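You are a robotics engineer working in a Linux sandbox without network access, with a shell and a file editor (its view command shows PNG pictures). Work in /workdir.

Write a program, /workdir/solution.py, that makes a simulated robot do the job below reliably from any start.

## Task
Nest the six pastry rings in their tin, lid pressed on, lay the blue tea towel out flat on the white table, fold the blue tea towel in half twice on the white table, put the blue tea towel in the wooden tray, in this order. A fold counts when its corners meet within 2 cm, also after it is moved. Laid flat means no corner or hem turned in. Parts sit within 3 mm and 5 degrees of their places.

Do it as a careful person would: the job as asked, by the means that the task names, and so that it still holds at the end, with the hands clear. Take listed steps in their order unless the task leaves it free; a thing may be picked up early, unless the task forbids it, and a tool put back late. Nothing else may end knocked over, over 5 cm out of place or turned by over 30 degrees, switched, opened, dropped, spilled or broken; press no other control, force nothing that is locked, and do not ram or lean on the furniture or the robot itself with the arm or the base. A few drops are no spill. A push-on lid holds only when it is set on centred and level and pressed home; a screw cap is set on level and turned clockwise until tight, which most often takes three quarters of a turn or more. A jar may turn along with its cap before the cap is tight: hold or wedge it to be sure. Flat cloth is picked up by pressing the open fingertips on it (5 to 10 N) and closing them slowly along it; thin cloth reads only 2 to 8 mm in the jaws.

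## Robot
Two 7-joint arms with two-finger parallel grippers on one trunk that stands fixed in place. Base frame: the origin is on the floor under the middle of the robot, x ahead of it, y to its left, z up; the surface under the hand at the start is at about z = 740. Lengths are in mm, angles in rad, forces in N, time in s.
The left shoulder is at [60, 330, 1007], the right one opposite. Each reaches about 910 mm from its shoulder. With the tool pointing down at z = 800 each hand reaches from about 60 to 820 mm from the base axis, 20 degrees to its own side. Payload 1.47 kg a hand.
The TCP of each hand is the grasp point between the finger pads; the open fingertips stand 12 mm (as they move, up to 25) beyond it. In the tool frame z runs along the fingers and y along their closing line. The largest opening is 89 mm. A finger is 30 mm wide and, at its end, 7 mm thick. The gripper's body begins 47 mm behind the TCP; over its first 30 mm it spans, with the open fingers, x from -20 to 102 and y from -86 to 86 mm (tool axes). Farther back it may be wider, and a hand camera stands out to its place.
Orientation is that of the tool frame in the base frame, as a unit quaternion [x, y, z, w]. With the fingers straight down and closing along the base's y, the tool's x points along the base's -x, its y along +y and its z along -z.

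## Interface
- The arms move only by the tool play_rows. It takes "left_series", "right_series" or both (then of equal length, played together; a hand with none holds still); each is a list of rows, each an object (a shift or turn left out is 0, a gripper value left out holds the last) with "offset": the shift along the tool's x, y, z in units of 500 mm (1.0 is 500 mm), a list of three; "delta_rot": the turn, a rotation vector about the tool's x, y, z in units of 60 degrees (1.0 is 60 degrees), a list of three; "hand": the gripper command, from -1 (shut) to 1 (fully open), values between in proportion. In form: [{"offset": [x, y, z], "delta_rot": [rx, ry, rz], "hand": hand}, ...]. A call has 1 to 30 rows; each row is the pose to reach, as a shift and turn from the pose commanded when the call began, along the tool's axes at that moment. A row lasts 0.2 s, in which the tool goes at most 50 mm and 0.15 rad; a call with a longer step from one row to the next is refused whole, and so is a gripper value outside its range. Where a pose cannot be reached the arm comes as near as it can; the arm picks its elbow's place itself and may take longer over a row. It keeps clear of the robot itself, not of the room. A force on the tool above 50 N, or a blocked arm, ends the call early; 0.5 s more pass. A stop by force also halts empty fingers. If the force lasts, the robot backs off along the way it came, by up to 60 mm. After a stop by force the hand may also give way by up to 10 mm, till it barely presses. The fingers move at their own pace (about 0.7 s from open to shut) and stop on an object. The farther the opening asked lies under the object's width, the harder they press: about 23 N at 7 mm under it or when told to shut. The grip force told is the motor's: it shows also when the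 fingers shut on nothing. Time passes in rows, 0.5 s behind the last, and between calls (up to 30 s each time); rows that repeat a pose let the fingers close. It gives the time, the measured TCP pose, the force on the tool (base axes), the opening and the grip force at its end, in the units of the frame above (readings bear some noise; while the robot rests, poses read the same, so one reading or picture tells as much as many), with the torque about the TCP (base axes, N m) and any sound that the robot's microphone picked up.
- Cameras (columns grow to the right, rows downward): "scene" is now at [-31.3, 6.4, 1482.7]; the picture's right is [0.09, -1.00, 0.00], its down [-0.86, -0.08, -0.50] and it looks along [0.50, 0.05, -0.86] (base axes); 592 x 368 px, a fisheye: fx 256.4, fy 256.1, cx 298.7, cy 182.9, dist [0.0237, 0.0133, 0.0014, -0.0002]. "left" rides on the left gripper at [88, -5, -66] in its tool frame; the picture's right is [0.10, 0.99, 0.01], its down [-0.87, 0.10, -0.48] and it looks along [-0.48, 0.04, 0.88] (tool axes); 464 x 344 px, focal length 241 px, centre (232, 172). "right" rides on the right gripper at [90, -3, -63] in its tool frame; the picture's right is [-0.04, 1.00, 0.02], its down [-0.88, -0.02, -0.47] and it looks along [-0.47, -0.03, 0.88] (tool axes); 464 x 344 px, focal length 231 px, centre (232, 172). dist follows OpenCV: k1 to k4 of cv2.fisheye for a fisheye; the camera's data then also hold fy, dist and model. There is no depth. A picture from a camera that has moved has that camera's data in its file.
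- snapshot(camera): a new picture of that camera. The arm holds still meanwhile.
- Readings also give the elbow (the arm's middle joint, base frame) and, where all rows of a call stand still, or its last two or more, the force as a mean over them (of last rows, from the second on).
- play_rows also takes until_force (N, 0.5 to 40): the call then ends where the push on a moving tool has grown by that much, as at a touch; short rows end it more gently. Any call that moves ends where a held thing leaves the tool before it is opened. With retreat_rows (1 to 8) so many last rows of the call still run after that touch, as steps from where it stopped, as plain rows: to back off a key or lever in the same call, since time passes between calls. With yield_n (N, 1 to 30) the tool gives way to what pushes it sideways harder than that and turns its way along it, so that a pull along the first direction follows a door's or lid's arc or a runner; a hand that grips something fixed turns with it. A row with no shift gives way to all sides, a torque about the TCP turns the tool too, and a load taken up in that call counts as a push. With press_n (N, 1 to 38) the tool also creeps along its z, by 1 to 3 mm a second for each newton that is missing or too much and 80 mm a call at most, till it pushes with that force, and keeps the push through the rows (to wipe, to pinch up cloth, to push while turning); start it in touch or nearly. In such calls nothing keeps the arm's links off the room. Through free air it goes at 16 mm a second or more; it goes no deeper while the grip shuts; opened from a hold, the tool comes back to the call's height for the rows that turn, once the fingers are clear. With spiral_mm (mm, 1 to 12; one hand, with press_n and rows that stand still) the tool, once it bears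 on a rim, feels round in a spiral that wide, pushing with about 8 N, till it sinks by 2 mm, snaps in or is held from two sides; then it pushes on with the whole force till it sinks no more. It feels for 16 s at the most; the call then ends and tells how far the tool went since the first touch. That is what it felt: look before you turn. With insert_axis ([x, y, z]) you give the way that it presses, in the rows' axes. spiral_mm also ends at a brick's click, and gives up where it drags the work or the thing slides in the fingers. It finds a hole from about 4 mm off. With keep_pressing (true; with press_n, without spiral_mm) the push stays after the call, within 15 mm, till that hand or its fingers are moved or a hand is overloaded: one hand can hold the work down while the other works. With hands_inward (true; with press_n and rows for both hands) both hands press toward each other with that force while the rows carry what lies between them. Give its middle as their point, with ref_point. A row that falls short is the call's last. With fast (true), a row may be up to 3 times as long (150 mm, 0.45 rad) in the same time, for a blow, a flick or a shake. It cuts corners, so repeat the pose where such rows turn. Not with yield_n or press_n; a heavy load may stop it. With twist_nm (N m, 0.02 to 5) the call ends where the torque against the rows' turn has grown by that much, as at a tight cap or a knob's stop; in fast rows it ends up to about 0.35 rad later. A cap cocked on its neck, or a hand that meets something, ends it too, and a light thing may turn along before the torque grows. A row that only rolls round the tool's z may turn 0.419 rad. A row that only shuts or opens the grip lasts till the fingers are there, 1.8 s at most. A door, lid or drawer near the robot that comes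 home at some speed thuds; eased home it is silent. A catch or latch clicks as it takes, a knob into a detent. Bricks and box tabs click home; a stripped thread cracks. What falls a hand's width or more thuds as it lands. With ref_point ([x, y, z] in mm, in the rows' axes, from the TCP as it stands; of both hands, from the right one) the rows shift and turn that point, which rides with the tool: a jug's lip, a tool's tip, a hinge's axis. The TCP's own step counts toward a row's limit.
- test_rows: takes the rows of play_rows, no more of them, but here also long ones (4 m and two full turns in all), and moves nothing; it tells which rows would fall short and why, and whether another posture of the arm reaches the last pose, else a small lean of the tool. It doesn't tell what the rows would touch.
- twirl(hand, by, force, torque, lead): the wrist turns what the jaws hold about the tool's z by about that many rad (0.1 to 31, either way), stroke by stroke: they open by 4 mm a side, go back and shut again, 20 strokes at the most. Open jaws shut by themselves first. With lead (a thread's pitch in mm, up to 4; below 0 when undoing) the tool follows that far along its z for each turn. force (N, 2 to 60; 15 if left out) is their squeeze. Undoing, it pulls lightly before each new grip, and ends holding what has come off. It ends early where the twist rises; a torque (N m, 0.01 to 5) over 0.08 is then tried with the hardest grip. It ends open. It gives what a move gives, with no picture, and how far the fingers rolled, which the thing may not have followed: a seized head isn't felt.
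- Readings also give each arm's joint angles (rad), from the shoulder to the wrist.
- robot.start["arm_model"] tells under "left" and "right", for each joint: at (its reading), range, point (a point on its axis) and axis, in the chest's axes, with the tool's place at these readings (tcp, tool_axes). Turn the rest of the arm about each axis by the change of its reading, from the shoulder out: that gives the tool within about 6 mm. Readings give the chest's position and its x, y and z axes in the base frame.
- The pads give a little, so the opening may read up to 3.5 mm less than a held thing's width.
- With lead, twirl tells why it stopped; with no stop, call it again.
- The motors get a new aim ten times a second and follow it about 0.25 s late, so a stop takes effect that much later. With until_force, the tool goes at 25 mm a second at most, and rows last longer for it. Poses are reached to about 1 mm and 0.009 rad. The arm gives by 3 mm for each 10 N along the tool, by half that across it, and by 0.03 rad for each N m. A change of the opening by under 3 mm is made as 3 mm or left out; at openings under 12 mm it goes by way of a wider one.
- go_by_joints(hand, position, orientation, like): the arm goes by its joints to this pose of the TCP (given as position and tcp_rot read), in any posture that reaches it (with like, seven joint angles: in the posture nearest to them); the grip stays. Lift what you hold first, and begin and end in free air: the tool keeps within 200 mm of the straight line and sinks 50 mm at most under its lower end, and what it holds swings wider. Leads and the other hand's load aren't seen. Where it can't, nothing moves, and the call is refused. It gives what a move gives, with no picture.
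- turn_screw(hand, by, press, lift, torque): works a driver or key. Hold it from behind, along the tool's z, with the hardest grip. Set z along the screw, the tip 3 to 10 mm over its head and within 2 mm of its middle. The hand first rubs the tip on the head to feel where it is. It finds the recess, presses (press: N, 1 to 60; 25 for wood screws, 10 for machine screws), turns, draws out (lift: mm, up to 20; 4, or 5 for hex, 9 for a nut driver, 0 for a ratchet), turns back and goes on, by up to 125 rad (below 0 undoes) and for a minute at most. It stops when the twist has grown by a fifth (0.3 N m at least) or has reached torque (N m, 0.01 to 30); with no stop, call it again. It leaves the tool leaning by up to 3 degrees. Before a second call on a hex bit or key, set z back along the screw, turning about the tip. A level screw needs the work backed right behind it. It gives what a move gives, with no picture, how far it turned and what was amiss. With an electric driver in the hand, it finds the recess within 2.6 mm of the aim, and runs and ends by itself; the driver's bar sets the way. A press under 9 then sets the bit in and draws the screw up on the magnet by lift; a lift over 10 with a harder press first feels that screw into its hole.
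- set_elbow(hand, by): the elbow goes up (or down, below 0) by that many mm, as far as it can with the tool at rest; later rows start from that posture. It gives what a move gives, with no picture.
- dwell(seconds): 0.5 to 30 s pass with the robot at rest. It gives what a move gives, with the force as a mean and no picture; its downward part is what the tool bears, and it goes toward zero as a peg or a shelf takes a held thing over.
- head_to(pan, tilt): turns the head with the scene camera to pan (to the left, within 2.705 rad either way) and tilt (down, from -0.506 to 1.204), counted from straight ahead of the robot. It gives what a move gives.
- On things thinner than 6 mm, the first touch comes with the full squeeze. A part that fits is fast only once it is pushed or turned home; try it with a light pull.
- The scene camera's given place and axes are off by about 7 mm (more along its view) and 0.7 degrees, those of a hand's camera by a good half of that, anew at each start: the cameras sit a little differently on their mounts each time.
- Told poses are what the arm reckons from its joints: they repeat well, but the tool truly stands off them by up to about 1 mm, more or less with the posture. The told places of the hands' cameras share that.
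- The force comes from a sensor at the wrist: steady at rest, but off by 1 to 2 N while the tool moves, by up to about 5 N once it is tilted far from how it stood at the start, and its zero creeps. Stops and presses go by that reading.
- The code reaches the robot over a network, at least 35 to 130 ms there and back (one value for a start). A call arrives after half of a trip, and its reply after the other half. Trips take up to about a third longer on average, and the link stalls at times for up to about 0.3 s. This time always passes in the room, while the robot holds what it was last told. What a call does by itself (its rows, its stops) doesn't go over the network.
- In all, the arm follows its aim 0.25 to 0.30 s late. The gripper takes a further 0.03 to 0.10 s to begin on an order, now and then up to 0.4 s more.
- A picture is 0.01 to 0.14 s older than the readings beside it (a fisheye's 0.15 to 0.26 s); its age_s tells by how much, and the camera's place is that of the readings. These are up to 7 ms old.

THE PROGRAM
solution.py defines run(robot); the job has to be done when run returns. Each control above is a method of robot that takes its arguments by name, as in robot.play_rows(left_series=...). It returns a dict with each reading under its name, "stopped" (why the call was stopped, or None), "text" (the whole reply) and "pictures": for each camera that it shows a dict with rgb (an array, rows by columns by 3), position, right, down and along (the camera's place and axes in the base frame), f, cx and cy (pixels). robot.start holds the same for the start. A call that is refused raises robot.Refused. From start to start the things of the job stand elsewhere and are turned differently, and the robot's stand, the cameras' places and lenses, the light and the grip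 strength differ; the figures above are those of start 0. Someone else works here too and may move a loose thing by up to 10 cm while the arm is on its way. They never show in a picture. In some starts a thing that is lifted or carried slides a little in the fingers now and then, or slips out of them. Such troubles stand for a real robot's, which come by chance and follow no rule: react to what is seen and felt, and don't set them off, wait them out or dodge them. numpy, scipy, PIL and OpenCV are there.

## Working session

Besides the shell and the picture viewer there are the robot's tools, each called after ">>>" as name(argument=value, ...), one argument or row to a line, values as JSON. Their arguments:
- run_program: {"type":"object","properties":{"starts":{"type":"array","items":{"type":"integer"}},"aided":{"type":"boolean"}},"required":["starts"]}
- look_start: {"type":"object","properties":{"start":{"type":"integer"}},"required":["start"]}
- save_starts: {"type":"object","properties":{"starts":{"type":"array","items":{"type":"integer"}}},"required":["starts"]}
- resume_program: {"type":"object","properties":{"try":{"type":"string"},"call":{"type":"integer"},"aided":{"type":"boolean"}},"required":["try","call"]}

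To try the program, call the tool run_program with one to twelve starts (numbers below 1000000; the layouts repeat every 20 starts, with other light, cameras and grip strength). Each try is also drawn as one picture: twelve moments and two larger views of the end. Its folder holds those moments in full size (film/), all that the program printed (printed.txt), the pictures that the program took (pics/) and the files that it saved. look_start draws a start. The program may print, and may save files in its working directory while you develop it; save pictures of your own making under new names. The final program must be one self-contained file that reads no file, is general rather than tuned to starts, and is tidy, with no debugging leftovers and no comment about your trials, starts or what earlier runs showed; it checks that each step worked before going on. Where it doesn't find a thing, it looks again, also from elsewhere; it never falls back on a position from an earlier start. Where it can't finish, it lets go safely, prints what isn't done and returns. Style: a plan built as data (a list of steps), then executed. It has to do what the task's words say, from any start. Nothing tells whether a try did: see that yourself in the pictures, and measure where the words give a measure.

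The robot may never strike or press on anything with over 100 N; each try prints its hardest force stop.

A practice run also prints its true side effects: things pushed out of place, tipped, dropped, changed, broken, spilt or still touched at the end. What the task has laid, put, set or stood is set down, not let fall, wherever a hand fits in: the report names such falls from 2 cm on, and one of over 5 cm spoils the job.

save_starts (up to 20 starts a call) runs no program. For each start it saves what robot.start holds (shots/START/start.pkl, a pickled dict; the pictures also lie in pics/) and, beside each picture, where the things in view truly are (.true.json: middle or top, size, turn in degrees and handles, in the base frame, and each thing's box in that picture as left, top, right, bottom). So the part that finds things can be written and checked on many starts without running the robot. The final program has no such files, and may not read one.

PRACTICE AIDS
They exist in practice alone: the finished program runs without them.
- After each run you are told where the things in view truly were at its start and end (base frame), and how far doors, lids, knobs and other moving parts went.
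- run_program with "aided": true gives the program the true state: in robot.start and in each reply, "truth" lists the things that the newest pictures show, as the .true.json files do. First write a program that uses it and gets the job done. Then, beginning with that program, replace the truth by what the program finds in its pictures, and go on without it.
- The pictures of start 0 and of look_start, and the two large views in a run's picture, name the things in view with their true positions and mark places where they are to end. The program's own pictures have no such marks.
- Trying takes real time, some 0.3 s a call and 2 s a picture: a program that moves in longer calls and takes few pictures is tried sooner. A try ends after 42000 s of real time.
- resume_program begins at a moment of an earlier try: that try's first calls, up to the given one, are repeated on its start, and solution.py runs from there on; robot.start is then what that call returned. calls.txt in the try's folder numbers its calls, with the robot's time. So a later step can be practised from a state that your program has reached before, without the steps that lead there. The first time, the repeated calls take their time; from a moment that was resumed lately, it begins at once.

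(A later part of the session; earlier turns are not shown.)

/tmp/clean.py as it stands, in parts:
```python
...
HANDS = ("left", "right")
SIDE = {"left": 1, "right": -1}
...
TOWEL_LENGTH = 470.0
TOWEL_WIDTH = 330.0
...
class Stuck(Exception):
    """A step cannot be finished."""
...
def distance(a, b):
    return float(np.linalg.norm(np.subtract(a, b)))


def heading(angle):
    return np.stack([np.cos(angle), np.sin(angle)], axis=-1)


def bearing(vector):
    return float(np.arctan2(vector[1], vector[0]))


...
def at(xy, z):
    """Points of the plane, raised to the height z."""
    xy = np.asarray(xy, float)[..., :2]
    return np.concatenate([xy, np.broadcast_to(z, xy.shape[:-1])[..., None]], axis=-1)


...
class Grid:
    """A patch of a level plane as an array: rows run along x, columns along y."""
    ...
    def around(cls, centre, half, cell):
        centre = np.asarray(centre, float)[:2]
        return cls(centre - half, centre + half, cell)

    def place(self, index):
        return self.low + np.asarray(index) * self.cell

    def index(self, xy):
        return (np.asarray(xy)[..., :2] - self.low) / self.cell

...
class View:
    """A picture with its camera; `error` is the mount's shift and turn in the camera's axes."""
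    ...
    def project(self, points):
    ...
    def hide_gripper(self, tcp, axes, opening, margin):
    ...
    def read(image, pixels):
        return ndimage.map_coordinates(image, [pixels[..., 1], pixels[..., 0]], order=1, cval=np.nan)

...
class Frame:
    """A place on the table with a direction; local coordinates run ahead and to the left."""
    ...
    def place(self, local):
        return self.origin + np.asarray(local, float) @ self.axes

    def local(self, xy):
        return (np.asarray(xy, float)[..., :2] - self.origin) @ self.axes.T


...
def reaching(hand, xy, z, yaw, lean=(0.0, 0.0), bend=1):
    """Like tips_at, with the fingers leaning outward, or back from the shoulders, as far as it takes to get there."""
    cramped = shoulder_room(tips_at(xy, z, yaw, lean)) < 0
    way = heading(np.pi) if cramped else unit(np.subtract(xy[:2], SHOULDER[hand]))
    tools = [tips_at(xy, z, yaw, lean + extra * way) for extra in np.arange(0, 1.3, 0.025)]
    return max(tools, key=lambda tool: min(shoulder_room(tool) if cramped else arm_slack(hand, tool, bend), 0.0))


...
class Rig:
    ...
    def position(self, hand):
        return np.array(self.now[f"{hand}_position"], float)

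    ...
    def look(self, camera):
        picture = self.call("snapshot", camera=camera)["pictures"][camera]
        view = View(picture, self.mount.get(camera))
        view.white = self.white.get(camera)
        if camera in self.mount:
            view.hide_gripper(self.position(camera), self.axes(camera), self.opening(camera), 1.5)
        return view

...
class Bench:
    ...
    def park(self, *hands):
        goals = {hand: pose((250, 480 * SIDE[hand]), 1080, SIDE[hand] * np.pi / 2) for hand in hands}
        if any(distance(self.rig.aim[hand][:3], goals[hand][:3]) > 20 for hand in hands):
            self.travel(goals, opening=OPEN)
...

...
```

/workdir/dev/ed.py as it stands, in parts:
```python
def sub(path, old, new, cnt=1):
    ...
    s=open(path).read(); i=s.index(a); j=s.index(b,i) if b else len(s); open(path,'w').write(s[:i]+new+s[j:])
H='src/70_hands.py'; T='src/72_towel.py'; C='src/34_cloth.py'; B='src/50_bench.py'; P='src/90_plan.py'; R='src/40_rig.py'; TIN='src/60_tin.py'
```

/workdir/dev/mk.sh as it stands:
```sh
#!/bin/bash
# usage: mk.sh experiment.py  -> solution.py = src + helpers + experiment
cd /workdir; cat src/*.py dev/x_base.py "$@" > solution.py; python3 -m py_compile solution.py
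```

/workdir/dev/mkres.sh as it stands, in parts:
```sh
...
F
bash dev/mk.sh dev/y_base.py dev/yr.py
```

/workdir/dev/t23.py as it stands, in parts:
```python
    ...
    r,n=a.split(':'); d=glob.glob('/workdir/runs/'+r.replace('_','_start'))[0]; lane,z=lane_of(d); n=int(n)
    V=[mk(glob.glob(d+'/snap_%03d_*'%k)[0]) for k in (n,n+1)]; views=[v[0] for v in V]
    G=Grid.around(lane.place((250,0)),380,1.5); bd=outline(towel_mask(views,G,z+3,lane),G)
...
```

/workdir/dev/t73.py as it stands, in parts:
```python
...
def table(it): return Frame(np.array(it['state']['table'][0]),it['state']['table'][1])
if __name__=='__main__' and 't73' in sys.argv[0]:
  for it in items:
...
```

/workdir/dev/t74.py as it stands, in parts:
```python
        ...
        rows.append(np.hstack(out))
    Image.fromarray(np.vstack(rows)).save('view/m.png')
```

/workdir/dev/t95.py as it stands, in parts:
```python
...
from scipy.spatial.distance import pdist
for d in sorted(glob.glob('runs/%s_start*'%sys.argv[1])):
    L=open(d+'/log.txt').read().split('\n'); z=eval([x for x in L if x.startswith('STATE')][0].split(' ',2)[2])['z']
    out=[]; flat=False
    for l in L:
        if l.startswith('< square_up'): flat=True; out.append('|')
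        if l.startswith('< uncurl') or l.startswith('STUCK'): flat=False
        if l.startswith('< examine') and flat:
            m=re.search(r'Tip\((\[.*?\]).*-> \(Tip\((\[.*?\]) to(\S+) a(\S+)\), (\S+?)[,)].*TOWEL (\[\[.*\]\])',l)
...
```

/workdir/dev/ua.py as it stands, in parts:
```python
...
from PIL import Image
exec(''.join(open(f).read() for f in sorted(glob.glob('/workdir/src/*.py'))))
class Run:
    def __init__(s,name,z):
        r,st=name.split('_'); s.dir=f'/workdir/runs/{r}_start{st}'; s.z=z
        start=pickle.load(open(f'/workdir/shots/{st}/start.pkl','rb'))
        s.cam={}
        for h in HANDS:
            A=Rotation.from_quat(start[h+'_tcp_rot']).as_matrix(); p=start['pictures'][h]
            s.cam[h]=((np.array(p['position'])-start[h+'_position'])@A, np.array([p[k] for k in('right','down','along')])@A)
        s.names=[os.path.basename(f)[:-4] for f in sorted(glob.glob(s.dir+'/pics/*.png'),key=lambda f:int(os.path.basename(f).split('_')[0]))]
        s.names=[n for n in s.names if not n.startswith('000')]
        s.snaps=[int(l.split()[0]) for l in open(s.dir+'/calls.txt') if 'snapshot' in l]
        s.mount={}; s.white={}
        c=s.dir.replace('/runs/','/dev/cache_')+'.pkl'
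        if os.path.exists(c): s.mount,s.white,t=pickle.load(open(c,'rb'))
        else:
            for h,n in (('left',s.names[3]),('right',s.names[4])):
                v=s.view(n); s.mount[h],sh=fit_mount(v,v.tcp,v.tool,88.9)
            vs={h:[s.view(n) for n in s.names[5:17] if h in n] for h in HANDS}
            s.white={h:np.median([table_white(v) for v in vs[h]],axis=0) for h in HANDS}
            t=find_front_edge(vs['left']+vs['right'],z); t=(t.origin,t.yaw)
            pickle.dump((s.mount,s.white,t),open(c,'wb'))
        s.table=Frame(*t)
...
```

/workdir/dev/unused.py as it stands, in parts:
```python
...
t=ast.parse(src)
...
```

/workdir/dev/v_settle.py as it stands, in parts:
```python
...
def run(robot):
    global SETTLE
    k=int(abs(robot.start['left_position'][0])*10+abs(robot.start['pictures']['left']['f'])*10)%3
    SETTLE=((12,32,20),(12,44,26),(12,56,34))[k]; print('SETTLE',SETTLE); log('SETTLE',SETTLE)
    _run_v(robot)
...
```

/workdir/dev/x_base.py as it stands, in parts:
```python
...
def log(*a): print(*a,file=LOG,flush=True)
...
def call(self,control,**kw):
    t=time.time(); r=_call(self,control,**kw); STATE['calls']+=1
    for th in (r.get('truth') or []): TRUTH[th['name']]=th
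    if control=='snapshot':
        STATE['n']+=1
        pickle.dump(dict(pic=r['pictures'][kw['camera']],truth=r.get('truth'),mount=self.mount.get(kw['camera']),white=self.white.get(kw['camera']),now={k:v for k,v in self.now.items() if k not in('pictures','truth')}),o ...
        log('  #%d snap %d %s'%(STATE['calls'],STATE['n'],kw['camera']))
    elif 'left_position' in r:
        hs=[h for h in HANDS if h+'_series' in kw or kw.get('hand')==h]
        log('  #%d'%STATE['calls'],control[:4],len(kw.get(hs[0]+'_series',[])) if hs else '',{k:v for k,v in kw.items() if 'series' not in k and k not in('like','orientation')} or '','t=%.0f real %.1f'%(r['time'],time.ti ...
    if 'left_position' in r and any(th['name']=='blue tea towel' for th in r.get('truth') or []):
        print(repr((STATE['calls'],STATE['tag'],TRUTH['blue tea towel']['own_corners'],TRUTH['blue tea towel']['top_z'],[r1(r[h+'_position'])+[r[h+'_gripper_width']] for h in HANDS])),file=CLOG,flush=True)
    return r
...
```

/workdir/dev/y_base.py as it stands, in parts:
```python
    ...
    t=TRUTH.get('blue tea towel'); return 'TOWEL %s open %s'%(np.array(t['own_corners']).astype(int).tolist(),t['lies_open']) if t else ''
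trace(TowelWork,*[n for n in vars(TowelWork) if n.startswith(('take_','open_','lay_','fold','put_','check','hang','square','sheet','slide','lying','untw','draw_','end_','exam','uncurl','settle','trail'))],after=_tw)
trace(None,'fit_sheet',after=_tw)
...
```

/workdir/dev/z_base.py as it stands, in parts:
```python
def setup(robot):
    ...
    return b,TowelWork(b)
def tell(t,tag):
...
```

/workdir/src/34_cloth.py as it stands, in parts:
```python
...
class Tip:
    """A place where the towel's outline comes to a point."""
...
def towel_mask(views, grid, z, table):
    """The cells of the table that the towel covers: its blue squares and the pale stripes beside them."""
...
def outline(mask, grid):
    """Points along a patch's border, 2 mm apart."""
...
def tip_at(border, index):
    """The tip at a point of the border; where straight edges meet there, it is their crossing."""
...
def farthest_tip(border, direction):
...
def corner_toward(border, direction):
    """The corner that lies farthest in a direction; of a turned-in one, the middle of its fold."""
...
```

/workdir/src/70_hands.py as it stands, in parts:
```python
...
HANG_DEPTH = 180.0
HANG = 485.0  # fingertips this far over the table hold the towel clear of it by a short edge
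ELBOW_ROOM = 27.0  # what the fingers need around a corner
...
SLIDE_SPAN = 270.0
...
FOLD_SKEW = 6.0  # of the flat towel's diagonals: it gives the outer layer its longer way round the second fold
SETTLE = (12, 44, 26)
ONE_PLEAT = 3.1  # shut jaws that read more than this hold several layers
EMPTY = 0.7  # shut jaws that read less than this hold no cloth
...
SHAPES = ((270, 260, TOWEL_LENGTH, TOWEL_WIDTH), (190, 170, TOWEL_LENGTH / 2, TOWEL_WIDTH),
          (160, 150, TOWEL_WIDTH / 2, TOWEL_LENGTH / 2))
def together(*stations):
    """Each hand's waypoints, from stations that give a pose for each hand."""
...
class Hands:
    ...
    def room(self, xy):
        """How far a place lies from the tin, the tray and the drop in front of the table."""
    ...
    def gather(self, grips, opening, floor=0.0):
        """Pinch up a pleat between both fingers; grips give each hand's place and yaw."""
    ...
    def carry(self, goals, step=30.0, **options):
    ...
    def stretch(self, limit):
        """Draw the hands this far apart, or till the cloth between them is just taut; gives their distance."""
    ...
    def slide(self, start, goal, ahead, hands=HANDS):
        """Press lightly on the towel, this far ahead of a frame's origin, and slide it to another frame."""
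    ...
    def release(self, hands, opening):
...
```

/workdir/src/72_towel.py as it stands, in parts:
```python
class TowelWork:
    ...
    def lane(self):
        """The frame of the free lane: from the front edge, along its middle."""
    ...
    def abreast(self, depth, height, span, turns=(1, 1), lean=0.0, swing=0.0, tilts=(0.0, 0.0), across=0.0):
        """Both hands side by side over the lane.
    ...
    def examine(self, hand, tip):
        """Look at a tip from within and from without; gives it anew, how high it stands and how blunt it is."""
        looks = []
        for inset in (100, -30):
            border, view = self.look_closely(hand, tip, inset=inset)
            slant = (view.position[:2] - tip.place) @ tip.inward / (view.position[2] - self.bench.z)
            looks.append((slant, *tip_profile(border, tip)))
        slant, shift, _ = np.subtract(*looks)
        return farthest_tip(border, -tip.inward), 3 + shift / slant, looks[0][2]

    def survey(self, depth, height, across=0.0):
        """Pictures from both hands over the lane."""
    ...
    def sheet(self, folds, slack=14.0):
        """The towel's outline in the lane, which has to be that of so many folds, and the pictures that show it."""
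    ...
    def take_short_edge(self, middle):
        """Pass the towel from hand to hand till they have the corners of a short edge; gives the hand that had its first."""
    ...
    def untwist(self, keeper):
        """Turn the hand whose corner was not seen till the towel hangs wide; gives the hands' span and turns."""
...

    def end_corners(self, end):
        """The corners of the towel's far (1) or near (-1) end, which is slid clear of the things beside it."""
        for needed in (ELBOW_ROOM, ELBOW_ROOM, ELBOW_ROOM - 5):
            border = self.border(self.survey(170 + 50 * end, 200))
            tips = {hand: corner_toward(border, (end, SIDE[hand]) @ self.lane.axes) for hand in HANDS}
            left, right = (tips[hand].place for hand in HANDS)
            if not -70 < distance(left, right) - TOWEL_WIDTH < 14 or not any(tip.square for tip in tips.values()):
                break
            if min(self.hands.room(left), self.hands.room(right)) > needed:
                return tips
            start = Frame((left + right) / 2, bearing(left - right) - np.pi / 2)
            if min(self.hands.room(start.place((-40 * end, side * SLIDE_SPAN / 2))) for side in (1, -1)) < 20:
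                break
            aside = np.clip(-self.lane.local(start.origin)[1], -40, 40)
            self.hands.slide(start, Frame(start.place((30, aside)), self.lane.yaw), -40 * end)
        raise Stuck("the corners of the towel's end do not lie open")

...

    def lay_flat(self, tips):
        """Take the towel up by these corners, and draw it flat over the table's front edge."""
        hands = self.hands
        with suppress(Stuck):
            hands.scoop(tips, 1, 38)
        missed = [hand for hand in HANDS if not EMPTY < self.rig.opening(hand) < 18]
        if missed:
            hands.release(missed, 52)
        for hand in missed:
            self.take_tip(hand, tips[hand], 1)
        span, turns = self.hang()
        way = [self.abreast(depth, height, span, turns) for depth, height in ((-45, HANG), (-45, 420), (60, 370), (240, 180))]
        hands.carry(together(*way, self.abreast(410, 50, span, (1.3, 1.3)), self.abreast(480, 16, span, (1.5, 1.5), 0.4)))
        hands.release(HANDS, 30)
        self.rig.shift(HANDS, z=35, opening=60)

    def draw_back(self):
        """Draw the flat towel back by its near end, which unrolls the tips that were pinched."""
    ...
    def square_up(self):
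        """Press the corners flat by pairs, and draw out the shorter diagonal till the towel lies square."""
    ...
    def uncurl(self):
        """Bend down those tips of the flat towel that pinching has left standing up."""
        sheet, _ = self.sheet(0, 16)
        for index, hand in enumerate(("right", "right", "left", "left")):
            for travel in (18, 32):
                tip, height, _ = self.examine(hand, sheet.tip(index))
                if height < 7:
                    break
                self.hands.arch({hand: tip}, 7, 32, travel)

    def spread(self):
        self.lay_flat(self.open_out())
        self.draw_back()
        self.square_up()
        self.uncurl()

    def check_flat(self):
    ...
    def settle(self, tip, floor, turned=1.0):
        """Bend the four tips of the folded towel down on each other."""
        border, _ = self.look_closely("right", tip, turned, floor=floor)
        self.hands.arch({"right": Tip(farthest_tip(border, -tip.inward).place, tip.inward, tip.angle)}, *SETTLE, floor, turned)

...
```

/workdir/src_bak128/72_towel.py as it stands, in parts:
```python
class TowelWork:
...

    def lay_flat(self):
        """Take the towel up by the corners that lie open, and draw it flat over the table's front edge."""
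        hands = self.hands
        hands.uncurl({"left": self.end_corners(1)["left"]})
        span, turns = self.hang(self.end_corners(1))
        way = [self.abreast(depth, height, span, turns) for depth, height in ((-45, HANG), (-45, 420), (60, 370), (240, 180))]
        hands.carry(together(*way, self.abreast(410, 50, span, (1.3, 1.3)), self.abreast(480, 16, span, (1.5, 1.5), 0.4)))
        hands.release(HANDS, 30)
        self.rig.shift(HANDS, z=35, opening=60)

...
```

```bash
cd /workdir && sed -n 60,126p src/34_cloth.py; cat > dev/t96.py <<'E'
import glob,pickle,re
exec(''.join(open(f).read() for f in sorted(glob.glob('src/*.py'))))
def load(f):
    d=pickle.load(open(f,'rb')); cam=f.split('_')[-2] if False else ('left' if '_left_' in f else 'right')
    v=View(d['pic'],d['mount']); v.white=d['white']; n=d['now']
    v.hide_gripper(np.array(n[cam+'_position']),Rotation.from_quat(n[cam+'_tcp_rot']).as_matrix(),n[cam+'_gripper_width'],1.5); return v
def cases(run):
    for d in sorted(glob.glob('runs/%s_start*'%run)):
        L=open(d+'/log.txt').read().split('\n'); st=eval([x for x in L if x.startswith('STATE')][0].split(' ',2)[2]); z=st['z']; flat=False; sn=[]
        for l in L:
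            m=re.match(r'  #\d+ snap (\d+)',l)
            if m: sn.append(int(m[1]))
            if l.startswith('< square_up'): flat=True
            if l.startswith('< uncurl') or l.startswith('STUCK'): flat=False
            if l.startswith('< examine') and flat:
                m=re.search(r'Tip\((\[.*?\]) to(\S+) .*TOWEL (\[\[.*\]\])',l); p=np.array(eval(m[1])); c=np.array(eval(m[3])); k=np.linalg.norm(c[:,:2]-p,axis=1).argmin()
                yield d[-3:],st,Tip(p,heading(np.radians(float(m[2]))),np.pi/2),c[k].astype(float),[load(glob.glob(d+'/snap_%03d_*'%i)[0]) for i in sn[-2:]]
if __name__=='__main__':
    ims=[]
    C=sorted(cases(133),key=lambda c:-(c[3][2]-c[1]['z']))
    for s,st,tip,c,vs in C[:12]+C[-6:]:
        row=[]
        for v in vs:
            u=v.project(at(tip.place+10*tip.inward,st['z'])); q=v.project(c); k=2.0
            M=np.array([[k,0,100-k*u[0]],[0,k,90-k*u[1]]]); im=cv2.warpAffine(v.picture['rgb'][:,:,::-1].copy(),M,(200,180),flags=cv2.INTER_CUBIC)
            g=Grid.around(tip.place,130,1.0); b=outline(towel_mask([v],g,st['z']+3,Frame(np.array(st['table'][0]),st['table'][1])),g)
            for x in v.project(at(b,st['z']+3))[::2]: cv2.circle(im,tuple((M@[*x,1]).astype(int)),0,(0,255,0),-1)
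            cv2.circle(im,tuple((M@[*q,1]).astype(int)),2,(0,0,255),-1); row.append(im)
        im=np.hstack(row); cv2.putText(im,'%s h%.0f'%(s,c[2]-st['z']),(3,175),0,0.5,(0,0,0),1); ims.append(im)
    cv2.imwrite('view/m.png',np.vstack([np.hstack(ims[j:j+3]) for j in range(0,18,3)]))
E
python dev/t96.py
```

```text
def towel_mask(views, grid, z, table):
    """The cells of the table that the towel covers: its blue squares and the pale stripes beside them."""
    dye, seen = dye_map(views, at(grid.xy, z))
    seen &= table.local(grid.xy)[..., 0] > 0
    squares = blue_squares(dye * seen, grid)
    if squares.sum() * grid.cell ** 2 < 600:
        raise Stuck("the towel is not in sight")
    near = grown(squares, 16, grid) & seen
    around = grown(near, 25, grid) & ~near & seen
    total, weight = (cv2.GaussianBlur(around * layer, (0, 0), 12 / grid.cell) for layer in (dye.clip(-0.04, 0.16), 1.0))
    mask = near & (dye > 0.075 + total / (weight + 1e-4))
    return largest_patch(ndimage.binary_fill_holes(~grown(~grown(mask, 14, grid), 14, grid)))


def hanging_dye(view, top, sideways, grid):
    """How blue an upright plane looks; the grid runs sideways and down from a point."""
    return dye_map([view], top + grid.xy @ [at(sideways, 0), (0, 0, -1)])[0]


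def outline(mask, grid):
    """Points along a patch's border, 2 mm apart."""
    contours, _ = cv2.findContours(mask.astype(np.uint8), cv2.RETR_EXTERNAL, cv2.CHAIN_APPROX_NONE)
    points = ndimage.gaussian_filter1d(grid.place(max(contours, key=len)[:, 0, ::-1]), 1.5, axis=0, mode="wrap")
    points = np.vstack([points, points[:1]])
    run = np.r_[0, np.cumsum(np.linalg.norm(np.diff(points, axis=0), axis=1))]
    return np.stack([np.interp(np.arange(0, run[-1], 2.0), run, axis) for axis in points.T], axis=-1)


def tip_at(border, index):
    """The tip at a point of the border; where straight edges meet there, it is their crossing."""
    sides = [border[(index + way * np.arange(8, 36)) % len(border)] for way in (1, -1)]
    middles = [side.mean(axis=0) for side in sides]
    ways = [unit(np.linspace(-1, 1, len(side)) @ side) for side in sides]
    angle = float(np.arccos(np.clip(ways[0] @ ways[1], -1, 1)))
    runs = np.linalg.lstsq(np.transpose([ways[0], -ways[1]]), middles[1] - middles[0], rcond=None)[0]
    crossing = middles[0] + runs[0] * ways[0]
    if abs(angle - np.pi / 2) < 0.35 and distance(crossing, border[index]) < 13:
        return Tip(crossing, unit(ways[0] + ways[1]), angle)
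    return Tip(border[index], unit(np.mean(middles, axis=0) - border[index]), angle)


def find_tips(border):
    """The border's outward points."""
    chord = np.roll(border, -15, axis=0) - np.roll(border, 15, axis=0)
    out = border - np.roll(border, 15, axis=0)
    sense = np.sign(cv2.contourArea(border.astype(np.float32), oriented=True))
    bulge = sense * (out[:, 0] * chord[:, 1] - out[:, 1] * chord[:, 0]) / (np.linalg.norm(chord, axis=1) + 1e-9)
    peaks = (bulge > 10) & (bulge == ndimage.maximum_filter1d(bulge, 25, mode="wrap"))
    return [tip_at(border, index) for index in np.flatnonzero(peaks)]


def farthest_tip(border, direction):
    return tip_at(border, int(np.argmax(border @ direction)))


def corner_toward(border, direction):
    """The corner that lies farthest in a direction; of a turned-in one, the middle of its fold."""
    tip, reach = farthest_tip(border, direction), border @ unit(direction)
    return tip if tip.square else Tip(border[reach > reach.max() - 10].mean(axis=0), -unit(direction), tip.angle)


def tip_profile(border, tip):
    """How far the border reaches beyond a tip's place, and how much it lacks there of a right angle's point."""
    out, across = Frame(tip.place, bearing(-tip.inward)).local(border).T
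    return out.max(), np.ptp(across[out > out.max() - 15]) / 2 - 15
```

View /workdir/view/m.png

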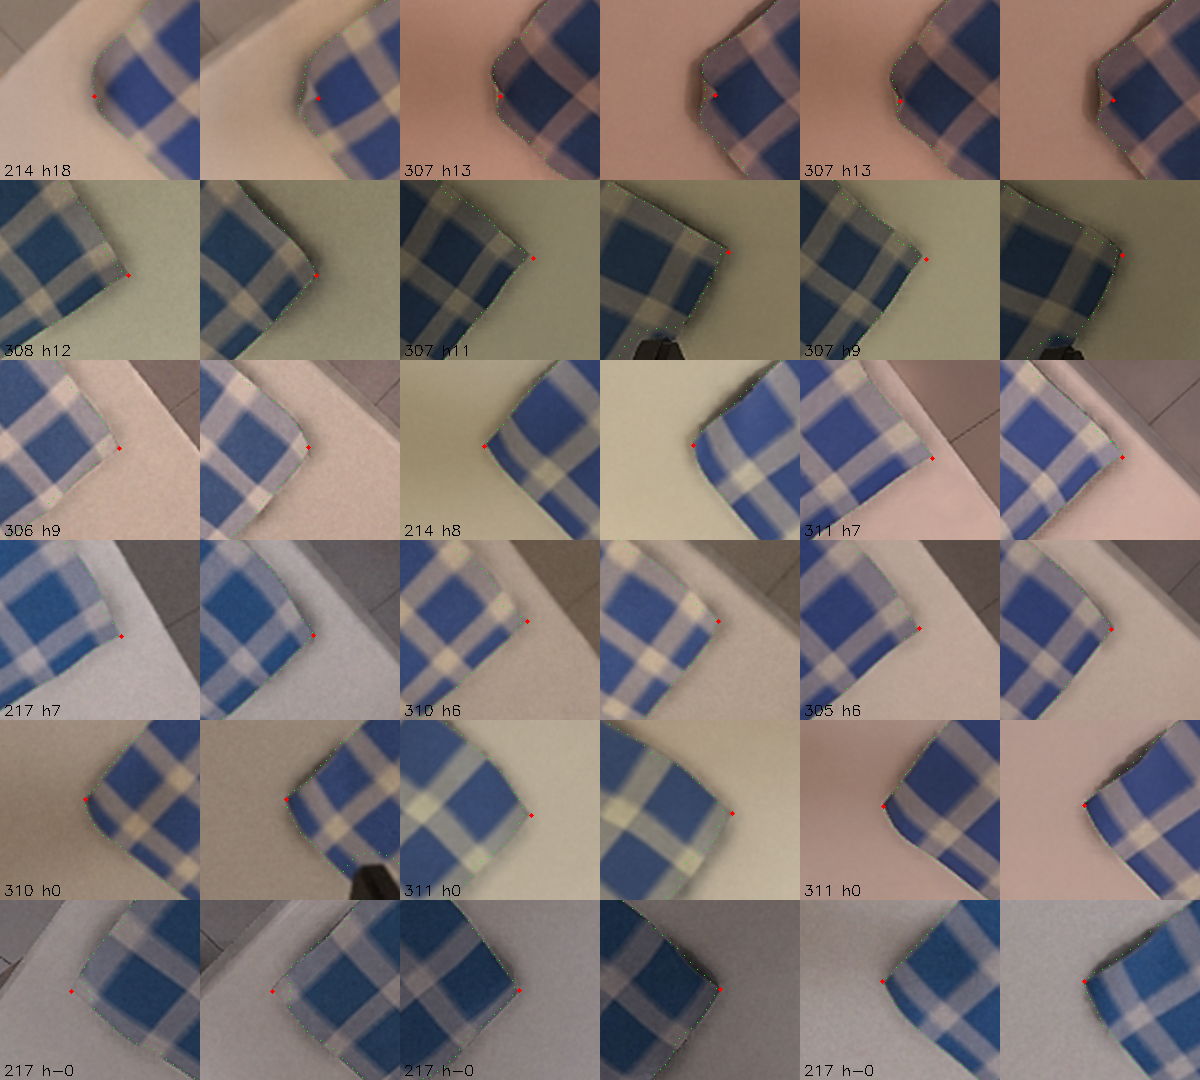

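```bash
cd /workdir && cat > dev/t97.py <<'E'
__name__='x'; exec(open('dev/t96.py').read())
C=sorted(cases(133),key=lambda c:-(c[3][2]-c[1]['z']))
for s,st,tip,c,vs in C:
    o=[];R=[]
    for v in vs:
        g=Grid.around(tip.place,130,1.0); b=outline(towel_mask([v],g,st['z']+3,Frame(np.array(st['table'][0]),st['table'][1])),g)
        out,ac=Frame(tip.place,bearing(-tip.inward)).local(b).T
        slant=(v.position[:2]-tip.place)@tip.inward/(v.position[2]-st['z']); R.append((slant,out.max()))
        k=(out<out.max()-25)&(out>out.max()-45); virt=np.median((out+np.abs(ac))[k&(ac>0)])/2+np.median((out+np.abs(ac))[k&(ac<0)])/2
        o.append('w6 %4.1f w15 %4.1f lack %4.1f reach %5.1f |'%(np.ptp(ac[out>out.max()-6])/2-6,np.ptp(ac[out>out.max()-15])/2-15,virt-out.max(),out.max()))
    sl,sh=np.subtract(*R)
    print(s,'h%2.0f in%3.0f est%3.0f |'%(c[2]-st['z'],(c[:2]-tip.place)@tip.inward,3+sh/sl),*o)
E
python dev/t97.py
```

```text
214 h18 in 15 est  6 | w6 10.6 w15 10.0 lack 11.8 reach  -8.1 | w6 12.3 w15 11.5 lack 14.7 reach  -9.9 |
307 h13 in 15 est  5 | w6 12.1 w15 10.2 lack 12.7 reach  -8.9 | w6 13.3 w15 11.2 lack 13.9 reach  -9.7 |
307 h13 in 15 est  2 | w6 12.1 w15 10.5 lack 13.3 reach  -8.4 | w6 12.3 w15 10.2 lack 13.7 reach  -8.1 |
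308 h12 in  0 est  7 | w6  1.0 w15  4.3 lack  2.7 reach  -0.2 | w6  2.3 w15  5.1 lack  6.7 reach  -2.6 |
307 h11 in -4 est  6 | w6  0.1 w15  1.1 lack  0.7 reach   3.0 | w6  1.3 w15  2.5 lack -2.8 reach   1.7 |
307 h 9 in -1 est  4 | w6  1.2 w15  3.2 lack  2.7 reach  -0.6 | w6  3.0 w15  5.6 lack -1.1 reach  -0.9 |
306 h 9 in  4 est -2 | w6  7.3 w15  8.5 lack 11.1 reach  -9.0 | w6  5.6 w15  6.6 lack  8.8 reach  -6.1 |
214 h 8 in  6 est  5 | w6  3.2 w15  3.8 lack  6.1 reach  -5.4 | w6  5.4 w15  5.1 lack  8.0 reach  -6.5 |
311 h 7 in -2 est  6 | w6  0.1 w15 -1.2 lack  0.7 reach   2.6 | w6 -0.8 w15  0.2 lack  0.7 reach   0.5 |
217 h 7 in  2 est  4 | w6 -0.2 w15  2.5 lack  3.5 reach  -2.3 | w6  1.9 w15  6.1 lack  6.5 reach  -3.2 |
310 h 6 in -1 est  4 | w6  1.3 w15  0.6 lack  2.7 reach  -0.2 | w6  2.9 w15  5.5 lack  5.0 reach  -0.7 |
305 h 6 in  3 est  4 | w6 -0.0 w15  3.3 lack  5.1 reach  -4.1 | w6  1.9 w15  6.0 lack  7.3 reach  -4.4 |
308 h 4 in  7 est  3 | w6  2.2 w15  2.4 lack  6.2 reach -10.7 | w6  2.4 w15  3.7 lack  6.2 reach -10.4 |
309 h 4 in  2 est  2 | w6  3.6 w15  2.3 lack  2.7 reach  -3.0 | w6  3.0 w15  2.0 lack  3.0 reach  -2.7 |
310 h 3 in -1 est  4 | w6  4.6 w15  4.3 lack  6.3 reach  -3.6 | w6  3.2 w15  4.4 lack  7.8 reach  -4.3 |
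213 h 3 in -3 est  1 | w6  1.2 w15  2.3 lack  5.2 reach  -1.7 | w6  1.9 w15  2.2 lack  4.2 reach  -0.6 |
305 h 3 in -3 est -1 | w6  8.9 w15  8.5 lack  9.6 reach  -5.8 | w6  8.4 w15  8.8 lack  9.5 reach  -3.7 |
309 h 3 in -1 est  2 | w6  4.2 w15  3.3 lack  3.7 reach  -1.1 | w6  3.5 w15  4.6 lack  3.8 reach  -0.4 |
307 h 3 in -1 est -0 | w6  0.8 w15  0.6 lack  2.0 reach  -1.8 | w6  0.9 w15  0.6 lack  1.4 reach   0.1 |
309 h 2 in -3 est  1 | w6  0.8 w15  0.1 lack  1.1 reach  -0.1 | w6  0.2 w15  0.7 lack  1.5 reach   1.4 |
219 h 2 in -2 est  0 | w6  9.2 w15  9.7 lack  9.6 reach  -6.2 | w6  8.4 w15  8.7 lack  9.0 reach  -4.6 |
219 h 2 in  0 est  1 | w6  3.3 w15  3.6 lack  7.3 reach  -3.4 | w6  2.5 w15  3.5 lack  6.2 reach  -2.5 |
219 h 2 in  4 est  3 | w6  4.5 w15  4.6 lack  4.5 reach  -4.6 | w6  2.4 w15  2.7 lack  4.4 reach  -4.7 |
219 h 2 in -2 est -0 | w6  0.8 w15  2.7 lack  3.9 reach  -2.9 | w6 -0.0 w15  1.8 lack  2.5 reach  -1.0 |
213 h 1 in -0 est  1 | w6  8.5 w15  9.6 lack  9.5 reach  -8.0 | w6  8.3 w15  8.6 lack  9.5 reach  -6.7 |
213 h 1 in  2 est  0 | w6  7.6 w15  7.1 lack  6.5 reach  -2.9 | w6  3.5 w15  6.3 lack  6.2 reach  -1.4 |
213 h 1 in -2 est -0 | w6  2.5 w15  5.0 lack  3.6 reach  -1.9 | w6  2.1 w15  3.6 lack  2.5 reach   0.1 |
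311 h 1 in-10 est  3 | w6 10.5 w15  9.8 lack  9.0 reach   0.7 | w6 10.1 w15  4.1 lack  3.6 reach   0.7 |
308 h 1 in -3 est -1 | w6  1.9 w15  4.3 lack  3.8 reach   1.5 | w6  2.4 w15  2.9 lack  3.2 reach   3.8 |
308 h 1 in -2 est  1 | w6 10.8 w15 10.9 lack  9.4 reach  -6.9 | w6  9.4 w15  9.9 lack  9.2 reach  -5.6 |
305 h 1 in -2 est -1 | w6  4.6 w15  4.4 lack  6.2 reach  -1.7 | w6  4.4 w15  3.5 lack  6.1 reach   0.5 |
305 h 1 in  3 est  1 | w6  4.3 w15  5.6 lack  5.3 reach  -3.8 | w6  2.4 w15  2.2 lack -17.8 reach  -3.1 |
309 h 1 in -1 est -0 | w6  5.8 w15  6.5 lack  6.4 reach  -3.9 | w6  5.0 w15  6.2 lack  5.6 reach  -2.0 |
214 h 1 in  3 est -0 | w6  3.4 w15  4.0 lack  7.1 reach  -5.6 | w6  3.3 w15  3.4 lack  7.3 reach  -3.9 |
214 h 1 in  2 est -1 | w6  3.1 w15  3.9 lack  4.6 reach  -5.6 | w6  2.1 w15  3.6 lack  4.3 reach  -3.3 |
307 h 1 in 28 est  0 | w6 16.5 w15 16.6 lack 16.0 reach -16.2 | w6 14.3 w15 14.8 lack 15.9 reach -14.7 |
307 h 1 in -4 est -0 | w6  1.6 w15  2.2 lack  2.6 reach  -0.6 | w6  0.8 w15  2.1 lack  2.3 reach   1.4 |
307 h 1 in -2 est -0 | w6  3.5 w15  3.3 lack  3.8 reach  -2.2 | w6  2.2 w15  2.9 lack  3.9 reach  -0.0 |
306 h 1 in  1 est -0 | w6  2.2 w15  5.7 lack  5.5 reach  -4.1 | w6  1.2 w15  3.6 lack  3.8 reach  -2.0 |
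306 h 1 in  1 est  1 | w6  5.5 w15  5.5 lack  5.4 reach  -1.7 | w6  4.1 w15  5.2 lack  5.6 reach  -0.9 |
306 h 1 in  5 est  4 | w6  2.1 w15  4.7 lack  5.7 reach  -6.0 | w6  3.2 w15  5.9 lack  7.7 reach  -6.8 |
310 h 0 in -3 est -0 | w6 10.7 w15  9.5 lack 10.1 reach  -6.7 | w6 10.1 w15  9.3 lack  9.4 reach  -4.7 |
310 h 0 in  2 est -0 | w6  5.3 w15  5.6 lack  6.2 reach  -3.5 | w6  3.5 w15  3.3 lack  2.5 reach  -1.9 |
311 h 0 in -4 est  2 | w6  5.6 w15  6.2 lack  6.4 reach  -0.6 | w6  5.5 w15  4.9 lack  5.6 reach   0.1 |
311 h 0 in  2 est  1 | w6  5.2 w15  5.1 lack  5.2 reach  -3.6 | w6  2.3 w15  2.7 lack  5.3 reach  -2.2 |
217 h-0 in -3 est -0 | w6  9.4 w15  9.9 lack  8.9 reach  -5.6 | w6  9.0 w15  7.9 lack  8.9 reach  -3.6 |
217 h-0 in  1 est -1 | w6  3.1 w15  3.9 lack  8.0 reach  -4.0 | w6  3.1 w15  4.0 lack  7.4 reach  -2.0 |
217 h-0 in  2 est -0 | w6  4.4 w15  4.7 lack  4.0 reach  -3.9 | w6  3.1 w15  3.6 lack  4.7 reach  -2.1 |
```

```bash
cd /workdir && python - <<'E'
exec(open('dev/ed.py').read())
p='src/72_towel.py'; c='src/34_cloth.py'
sub(c,'''def tip_at(border, index):
    """The tip at a point of the border; where straight edges meet there, it is their crossing."""''','''def tip_at(border, index, within=13.0):
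    """The tip at a point of the border; where straight edges meet this near to it, it is their crossing."""''')
sub(c,"border[index]) < 13:","border[index]) < within:")
sub(c,'''def farthest_tip(border, direction):
    return tip_at(border, int(np.argmax(border @ direction)))''','''def farthest_tip(border, direction, within=13.0):
    return tip_at(border, int(np.argmax(border @ direction)), within)''')
sub(c,"out.max() - 15]) / 2 - 15","out.max() - 6]) / 2 - 6")
sub(p,"Look at a tip from within and from without;","Look at a tip from without and from within;")
sub(p,"for inset in (100, -30):","for inset in (-30, 100):")
sub(p,"return farthest_tip(border, -tip.inward), 3 + shift","return farthest_tip(border, -tip.inward, 25), 3 + shift")
sub(p,'''                tip, height, _ = self.examine(hand, sheet.tip(index))
                if height < 7:''','''                tip, height, blunt = self.examine(hand, sheet.tip(index))
                if height < 6.5 and blunt < 11.2:''')
sub(p,"*SETTLE, floor, turned)","12, 48, 30, floor, turned)")
sub('src/70_hands.py',"SETTLE = (12, 44, 26)\n","")
s=open(p).read()
a=s.index('    def end_corners('); b=s.index('    def lay_flat(')
s=s[:a]+'''    def far_corners(self, depth=220, height=200):
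        """The corners of the towel's far end, which is slid clear of the things beside it."""
        for needed in (ELBOW_ROOM, ELBOW_ROOM, ELBOW_ROOM - 5):
            border = self.border(self.survey(depth, height))
            tips = {hand: corner_toward(border, (1, SIDE[hand]) @ self.lane.axes) for hand in HANDS}
            left, right = (tips[hand].place for hand in HANDS)
            if not -70 < distance(left, right) - TOWEL_WIDTH < 14 or not any(tip.square for tip in tips.values()):
                break
            if min(self.hands.room(left), self.hands.room(right)) > needed:
                return tips
            start = Frame((left + right) / 2, bearing(left - right) - np.pi / 2)
            if min(self.hands.room(start.place((-40, side * SLIDE_SPAN / 2))) for side in (1, -1)) < 20:
                break
            aside = np.clip(-self.lane.local(start.origin)[1], -40, 40)
            self.hands.slide(start, Frame(start.place((30, aside)), self.lane.yaw), -40)
        raise Stuck("the corners of the towel's end do not lie open")

    def hang(self):
        """Raise the towel by both hands and draw them apart; gives their span and turns, which keep the cameras apart."""
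        span = min(self.hands.span() - 3, 265)
        turns = [np.interp(span, (190, 240, 260), (1.5, 1.3, 1))] * 2
        self.hands.carry(self.abreast(HANG_DEPTH, HANG, span, turns))
        return self.hands.stretch(300), turns

    def trail(self, span, turns, short=0.0):
        """Trail the lower end of the towel, which hangs this much short, flat over the table; the rest is left in front."""
        stations = ((490, 475 - short), (240, 360 - short), (short - 30, 200), (130 - short, 120), (130 - short, 30))
        self.hands.carry(together(*[self.abreast(depth, height, span, turns) for depth, height in stations]))
        self.hands.release(HANDS, 50)
        self.hands.carry(self.abreast(130 - short, 140, span, turns), step=45)

    def turn_over(self, tips):
        """Take the towel up by pleats behind its far corners, which spares their tips a crease, and trail it."""
        left, right = (tips[hand].place for hand in HANDS)
        edge, span = Frame((left + right) / 2, bearing(left - right) - np.pi / 2), max(distance(left, right) - 32, 265)
        self.hands.gather({hand: (edge.place((-55, SIDE[hand] * span / 2)), edge.yaw + SIDE[hand] * np.pi / 2)
                           for hand in HANDS}, 46)
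        self.trail(*self.hang(), short=40)

    def open_out(self):
        """Lay the towel's far end open. One that is spread already is turned over, which brings up a corner that lies under."""
        self.bench.park(*HANDS)
        border, tips = self.border([self.rig.look("scene")], half=600, cell=3.0), None
        if cv2.contourArea(border.astype(np.float32)) > 0.8 * TOWEL_LENGTH * TOWEL_WIDTH:
            with suppress(Stuck):
                tips = self.far_corners(*SHAPES[0][:2])
        if tips:
            self.turn_over(tips)
        else:
            self.trail(*self.untwist(self.take_short_edge(border.mean(axis=0))))

'''+s[b:]
open(p,'w').write(s)
sub(p,'''    def lay_flat(self, tips):
        """Take the towel up by these corners, and draw it flat over the table's front edge."""
        hands = self.hands
''','''    def lay_flat(self):
        """Take the towel up by its far corners, and draw it flat over the table's front edge."""
        hands, tips = self.hands, self.far_corners()
''')
sub(p,"        self.lay_flat(self.open_out())\n","        self.open_out()\n        self.lay_flat()\n")
sub('dev/y_base.py',"'end_','exam'","'far_','turn_','exam'")
E
cat src/*.py > /tmp/clean.py; python dev/unused.py
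cat > dev/t98.py <<'E'
__name__='x'; exec(open('dev/t96.py').read())
for d in ('runs/133_start304','runs/133_start307'):
    L=open(d+'/log.txt').read().split('\n'); st=eval([x for x in L if x.startswith('STATE')][0].split(' ',2)[2]); T=Frame(np.array(st['table'][0]),st['table'][1])
    for f in sorted(glob.glob(d+'/snap_*scene_open_out.pkl')):
        p=pickle.load(open(f,'rb')); v=View(p['pic']); g=Grid.around(T.place((250,0)),600,3.0); b=outline(towel_mask([v],g,st['z']+3,T),g)
        print(f[-40:],round(cv2.contourArea(b.astype(np.float32))/TOWEL_LENGTH/TOWEL_WIDTH,2),[t['lies_open'] for t in p['truth'] if 'towel' in t['name']])
E
python dev/t98.py
```

```text
unused local find_front_edge row
max line 136
2050 print(f"{step.name}: {trouble}")
2070 print("Not done:", "; ".join(step.name for step in plan[done:-1]))
2072 print("Done.")
133_start304/snap_040_scene_open_out.pkl 0.18 [0.18]
133_start304/snap_062_scene_open_out.pkl 0.48 [0.51]
133_start304/snap_082_scene_open_out.pkl 0.47 [0.5]
133_start304/snap_108_scene_open_out.pkl 0.46 [0.5]
133_start304/snap_146_scene_open_out.pkl 0.97 [1.0]
133_start304/snap_151_scene_open_out.pkl 0.96 [0.99]
133_start304/snap_158_scene_open_out.pkl 0.26 [0.29]
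133_start307/snap_044_scene_open_out.pkl 0.19 [0.19]
133_start307/snap_065_scene_open_out.pkl 0.49 [0.51]
133_start307/snap_094_scene_open_out.pkl 0.55 [0.56]
133_start307/snap_113_scene_open_out.pkl 0.53 [0.54]
133_start307/snap_129_scene_open_out.pkl 0.43 [0.46]
133_start307/snap_184_scene_open_out.pkl 0.96 [0.99]
133_start307/snap_189_scene_open_out.pkl 0.95 [0.98]
133_start307/snap_196_scene_open_out.pkl 0.32 [0.31]
```

```bash
cd /workdir && cat > dev/z_flip.py <<'E'
def run(robot):
    b,t=setup(robot)
    try:
        t.open_out(); tell(t,'flipped')
        t.lay_flat(); t.draw_back(); tell(t,'laid'); t.square_up(); tell(t,'squared'); t.uncurl(); t.check_flat(); tell(t,'end')
    except Stuck as e: print('STUCK',e); tell(t,'stuck')
E
bash dev/mk.sh dev/y_base.py dev/states133.py dev/z_base.py dev/z_flip.py; tail -2 runs/134_start304/calls.txt
```

```text
389 670.4 s snapshot
390 670.5 s snapshot
```

>>> resume_program(
  try="134_start304",
  call=390,
  aided=true,
)

```text
start 304: the program ran to its end; ended at 695 s after 13 calls; force stops 0; side effects: none; picture: runs/135_start304/film.png
truly, at the start (base frame, mm): smallest pastry ring middle [433.0, 131.0, 753.0], turned 57.0 degrees; very small pastry ring middle [453.0, 231.0, 753.0], turned -110.0 degrees; small pastry ring middle [384.0, -211.0, 753.0], turned -138.0 degrees; medium pastry ring middle [517.0, 230.0, 753.0], turned -77.0 degrees; large pastry ring middle [420.0, 67.0, 753.0], turned 156.0 degrees; largest pastry ring middle [406.0, 329.0, 753.0], turned -69.0 degrees; tin lid middle [409.0, -110.0, 752.0], turned -90.0 degrees; blue tea towel middle [626.0, -13.0, 763.0], its own corners [[722.0, 89.0, 754.0], [734.0, 17.0, 739.0], [530.0, -90.0, 739.0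], [664.0, -1.0, 781.0]], 18% lying open; white table top [688.0, 357.0, 738.0], turned -90.0 degrees; linen tray top [621.0, -318.0, 744.0], turned -83.0 degrees; ring tin middle [588.0, 267.0, 757.0], turned -73.0 degrees; wooden tray middle [621.0, -318.0, 753.0], turned -83.0 degrees; green t-shirt middle [579.0, 538.0, 766.0], its own corners (two of the hem, then the upper outer ends) [[630.0, 480.0, 739.0], [542.0, 517.0, 739.0], [643.0, 597.0, 739.0], [626.0, 554.0, 774.0]], the middle of its top edge [616.0, 563.0, 767.0], 22% lying open
truly, at the end (base frame, mm): tin lid middle [590.0, 266.0, 782.0], turned -90.0 degrees; blue tea towel middle [643.0, 43.0, 739.0], its own corners [[420.0, 225.0, 739.0], [395.0, -109.0, 739.0], [866.0, -136.0, 739.0], [865.0, 169.0, 739.0]], 100% lying open; white table top [688.0, 357.0, 738.0], turned -90.0 degrees; linen tray top [621.0, -318.0, 744.0], turned -83.0 degrees; ring tin middle [590.0, 266.0, 757.0], turned -73.0 degrees; wooden tray middle [621.0, -318.0, 753.0], turned -83.0 degrees; green t-shirt middle [579.0, 538.0, 766.0], its own corners (two of the hem, then the upper outer ends) [[630.0, 480.0, 739.0], [542.0, 517.0, 739.0], [643.0, 597.0, 739.0], [626.0, 554.0, 774.0]], the middle of its top edge [616.0, 563.0, 767.0], 22% lying open
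STUCK the towel is not in the grip
stuck (53,-137|1) (525,-162|1) (522,143|1) (77,198|1)
```

```bash
cd /workdir; sed 's/TOWEL.*//' runs/135_start304/log.txt | cut -c1-330
```

```text
  #1 snap 1 left
STATE 1 {'z': 737.7413601349979, 'table': ([342.0, 0.0], -0.004363323129985824), 'tray': ([615.9873411378916, -308.0376715836587], 0.1129100306100425), 'tin': [588.5437493317559, 266.5941139293351], 'mount': {'left': [1.854511803372491, -2.162354964121993, -1.9279958991870731, -0.004614089703937108, -0.0039246453649246366, -0.01
  #2 play 14  t=674 real 2.5    ('l', [249.9, 480.1, 1080.2], [0.3, -0.2, -0.6], 88.9) ('r', [249.0, -479.7, 1080.1], [-0.1, -0.1, 0.5], 88.9)
  #3 set_ 0 {'hand': 'left', 'by': 200} t=675 real 0.9  REACH elbow: [-91.2, 239.0, 1246.9]
left hand out of reach, approached as far as the arm can: row 1
right_position: [249.0, -479.7, 1080.0]
right_tcp_rot: [0.708, 0.706, 0.0, 0.004]
right_contact_force: [-0.1, 0.1, 0.6]
right_wrist_torq  ('l', [250.4, 479.8, 1080.1], [-0.5, -0.1, -0.6], 88.9)
  #4 set_ 0 {'hand': 'right', 'by': 200} t=676 real 0.7  REACH ow: [-123.0, -291.9, 1238.2]
right hand out of reach, approached as far as the arm can: row 1
chest position: [-0.0, -0.1, 1006.9]
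chest axes: [[1.0, 0.0, 0.0], [0.0, 1.0, 0.0], [0.0, 0.0, 1.0]]
head pan, tilt: [0.002, 0.902]  ('r', [249.1, -479.7, 1080.0], [-0.3, 0.0, 0.5], 88.9)
  #5 snap 2 scene
  #6 play 13  t=680 real 2.5    ('l', [612.9, 159.9, 1020.6], [0.1, 0.1, -0.3], 88.9) ('r', [611.6, -107.0, 1020.8], [0.0, 0.1, 0.6], 88.9)
  #7 snap 3 left
  #8 snap 4 right
< far_corners (., 270, 260) -> {left:Tip([835.7, 197.4] to-119 a1.92), right:Tip([844.8, -132.5] to132 a1.56)} 
  #9 play 14  t=684 real 3.4    ('l', [778.1, 180.4, 766.6], [0.1, -0.5, -0.2], 46.3) ('r', [785.7, -120.8, 770.3], [0.2, -0.1, 0.2], 46.0)
  #10 play 14 {'press_n': 7} t=693 real 24.5    ('l', [780.7, 179.3, 764.1], [-1.7, -0.3, 6.0], 0.0) ('r', [788.5, -119.7, 764.4], [-1.4, -0.3, 6.2], 0.0)
  #11 play 1  t=695 real 2.9    ('l', [776.9, 181.0, 782.0], [0.0, 0.0, -0.1], 0.0) ('r', [784.4, -119.1, 785.1], [0.3, -0.1, 0.3], 0.0)
  #12 snap 5 left
  #13 snap 6 right
```

```bash
cd /workdir && cat src/35_arms.py; python - <<'E'
exec(open('/tmp/clean.py').read())
for x in (560,600,640,680,720,780):
    print(x,[np.round(reaching(h,np.array([x,y]),738,SIDE[h]*np.pi/2)[4:],2) for h,y in (('left',180),('right',-120),('left',20),('right',-20))])
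E
```

```text
# ---------------------------------------------------------------- what the arms can do


def wrist_from(hand, tool):
    """Where the tool's wrist is, from this hand's shoulder."""
    return tool[:3] - WRIST_LENGTH * tool_axes(tool)[:, 2] - at(SHOULDER[hand], SHOULDER_Z)


def arm_slack(hand, tool, bend=1):
    """How much farther the arm could stretch, with its wrist bent down (1) or turned over (-1)."""
    wrist = wrist_from(hand, tool)
    crank = unit(np.cross(tool_axes(tool)[:, 2], [-wrist[1], wrist[0], 0]))
    return ARM_LENGTH - float(np.linalg.norm(wrist - bend * WRIST_CRANK * crank))


def shoulder_room(tool):
    return min(np.linalg.norm(wrist_from(hand, tool)) for hand in HANDS) - LEAST_REACH


def tips_at(xy, z, yaw, lean=(0.0, 0.0), opening=0.0):
    """The pose that puts the middle between the fingertips at a place."""
    tool = pose(xy, z, yaw, lean)
    tool[:3] -= fingertip(opening) * tool_axes(tool)[:, 2]
    return tool


def reaching(hand, xy, z, yaw, lean=(0.0, 0.0), bend=1):
    """Like tips_at, with the fingers leaning outward, or back from the shoulders, as far as it takes to get there."""
    cramped = shoulder_room(tips_at(xy, z, yaw, lean)) < 0
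    way = heading(np.pi) if cramped else unit(np.subtract(xy[:2], SHOULDER[hand]))
    tools = [tips_at(xy, z, yaw, lean + extra * way) for extra in np.arange(0, 1.3, 0.025)]
    return max(tools, key=lambda tool: min(shoulder_room(tool) if cramped else arm_slack(hand, tool, bend), 0.0))


def within_wrist(hand, xy, yaw):
    """The nearest yaw that the wrist can take at this place."""
    middle = bearing(np.subtract(xy[:2], SHOULDER[hand])) + SIDE[hand] * np.pi
    return float(np.clip(yaw, middle - WRIST_RANGE, middle + WRIST_RANGE))


def yaw_choices(hand, xy, yaw, period=np.pi):
    """The yaws that are the same to the jaws and that the wrist can take."""
    yaws = yaw + period * np.arange(-round(12 / period), round(12 / period) + 1)
    return [choice for choice in yaws if within_wrist(hand, xy, choice) == choice]


560 [array([0., 0.]), array([0., 0.]), array([0., 0.]), array([0., 0.])]
600 [array([0., 0.]), array([0., 0.]), array([0., 0.]), array([0., 0.])]
640 [array([0., 0.]), array([0., 0.]), array([0., 0.]), array([0., 0.])]
680 [array([0., 0.]), array([0., 0.]), array([0., 0.]), array([0., 0.])]
720 [array([0., 0.]), array([0., 0.]), array([ 0.07, -0.03]), array([0.07, 0.03])]
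780 [array([ 0.1 , -0.02]), array([0.14, 0.04]), array([ 0.28, -0.12]), array([0.28, 0.12])]
```

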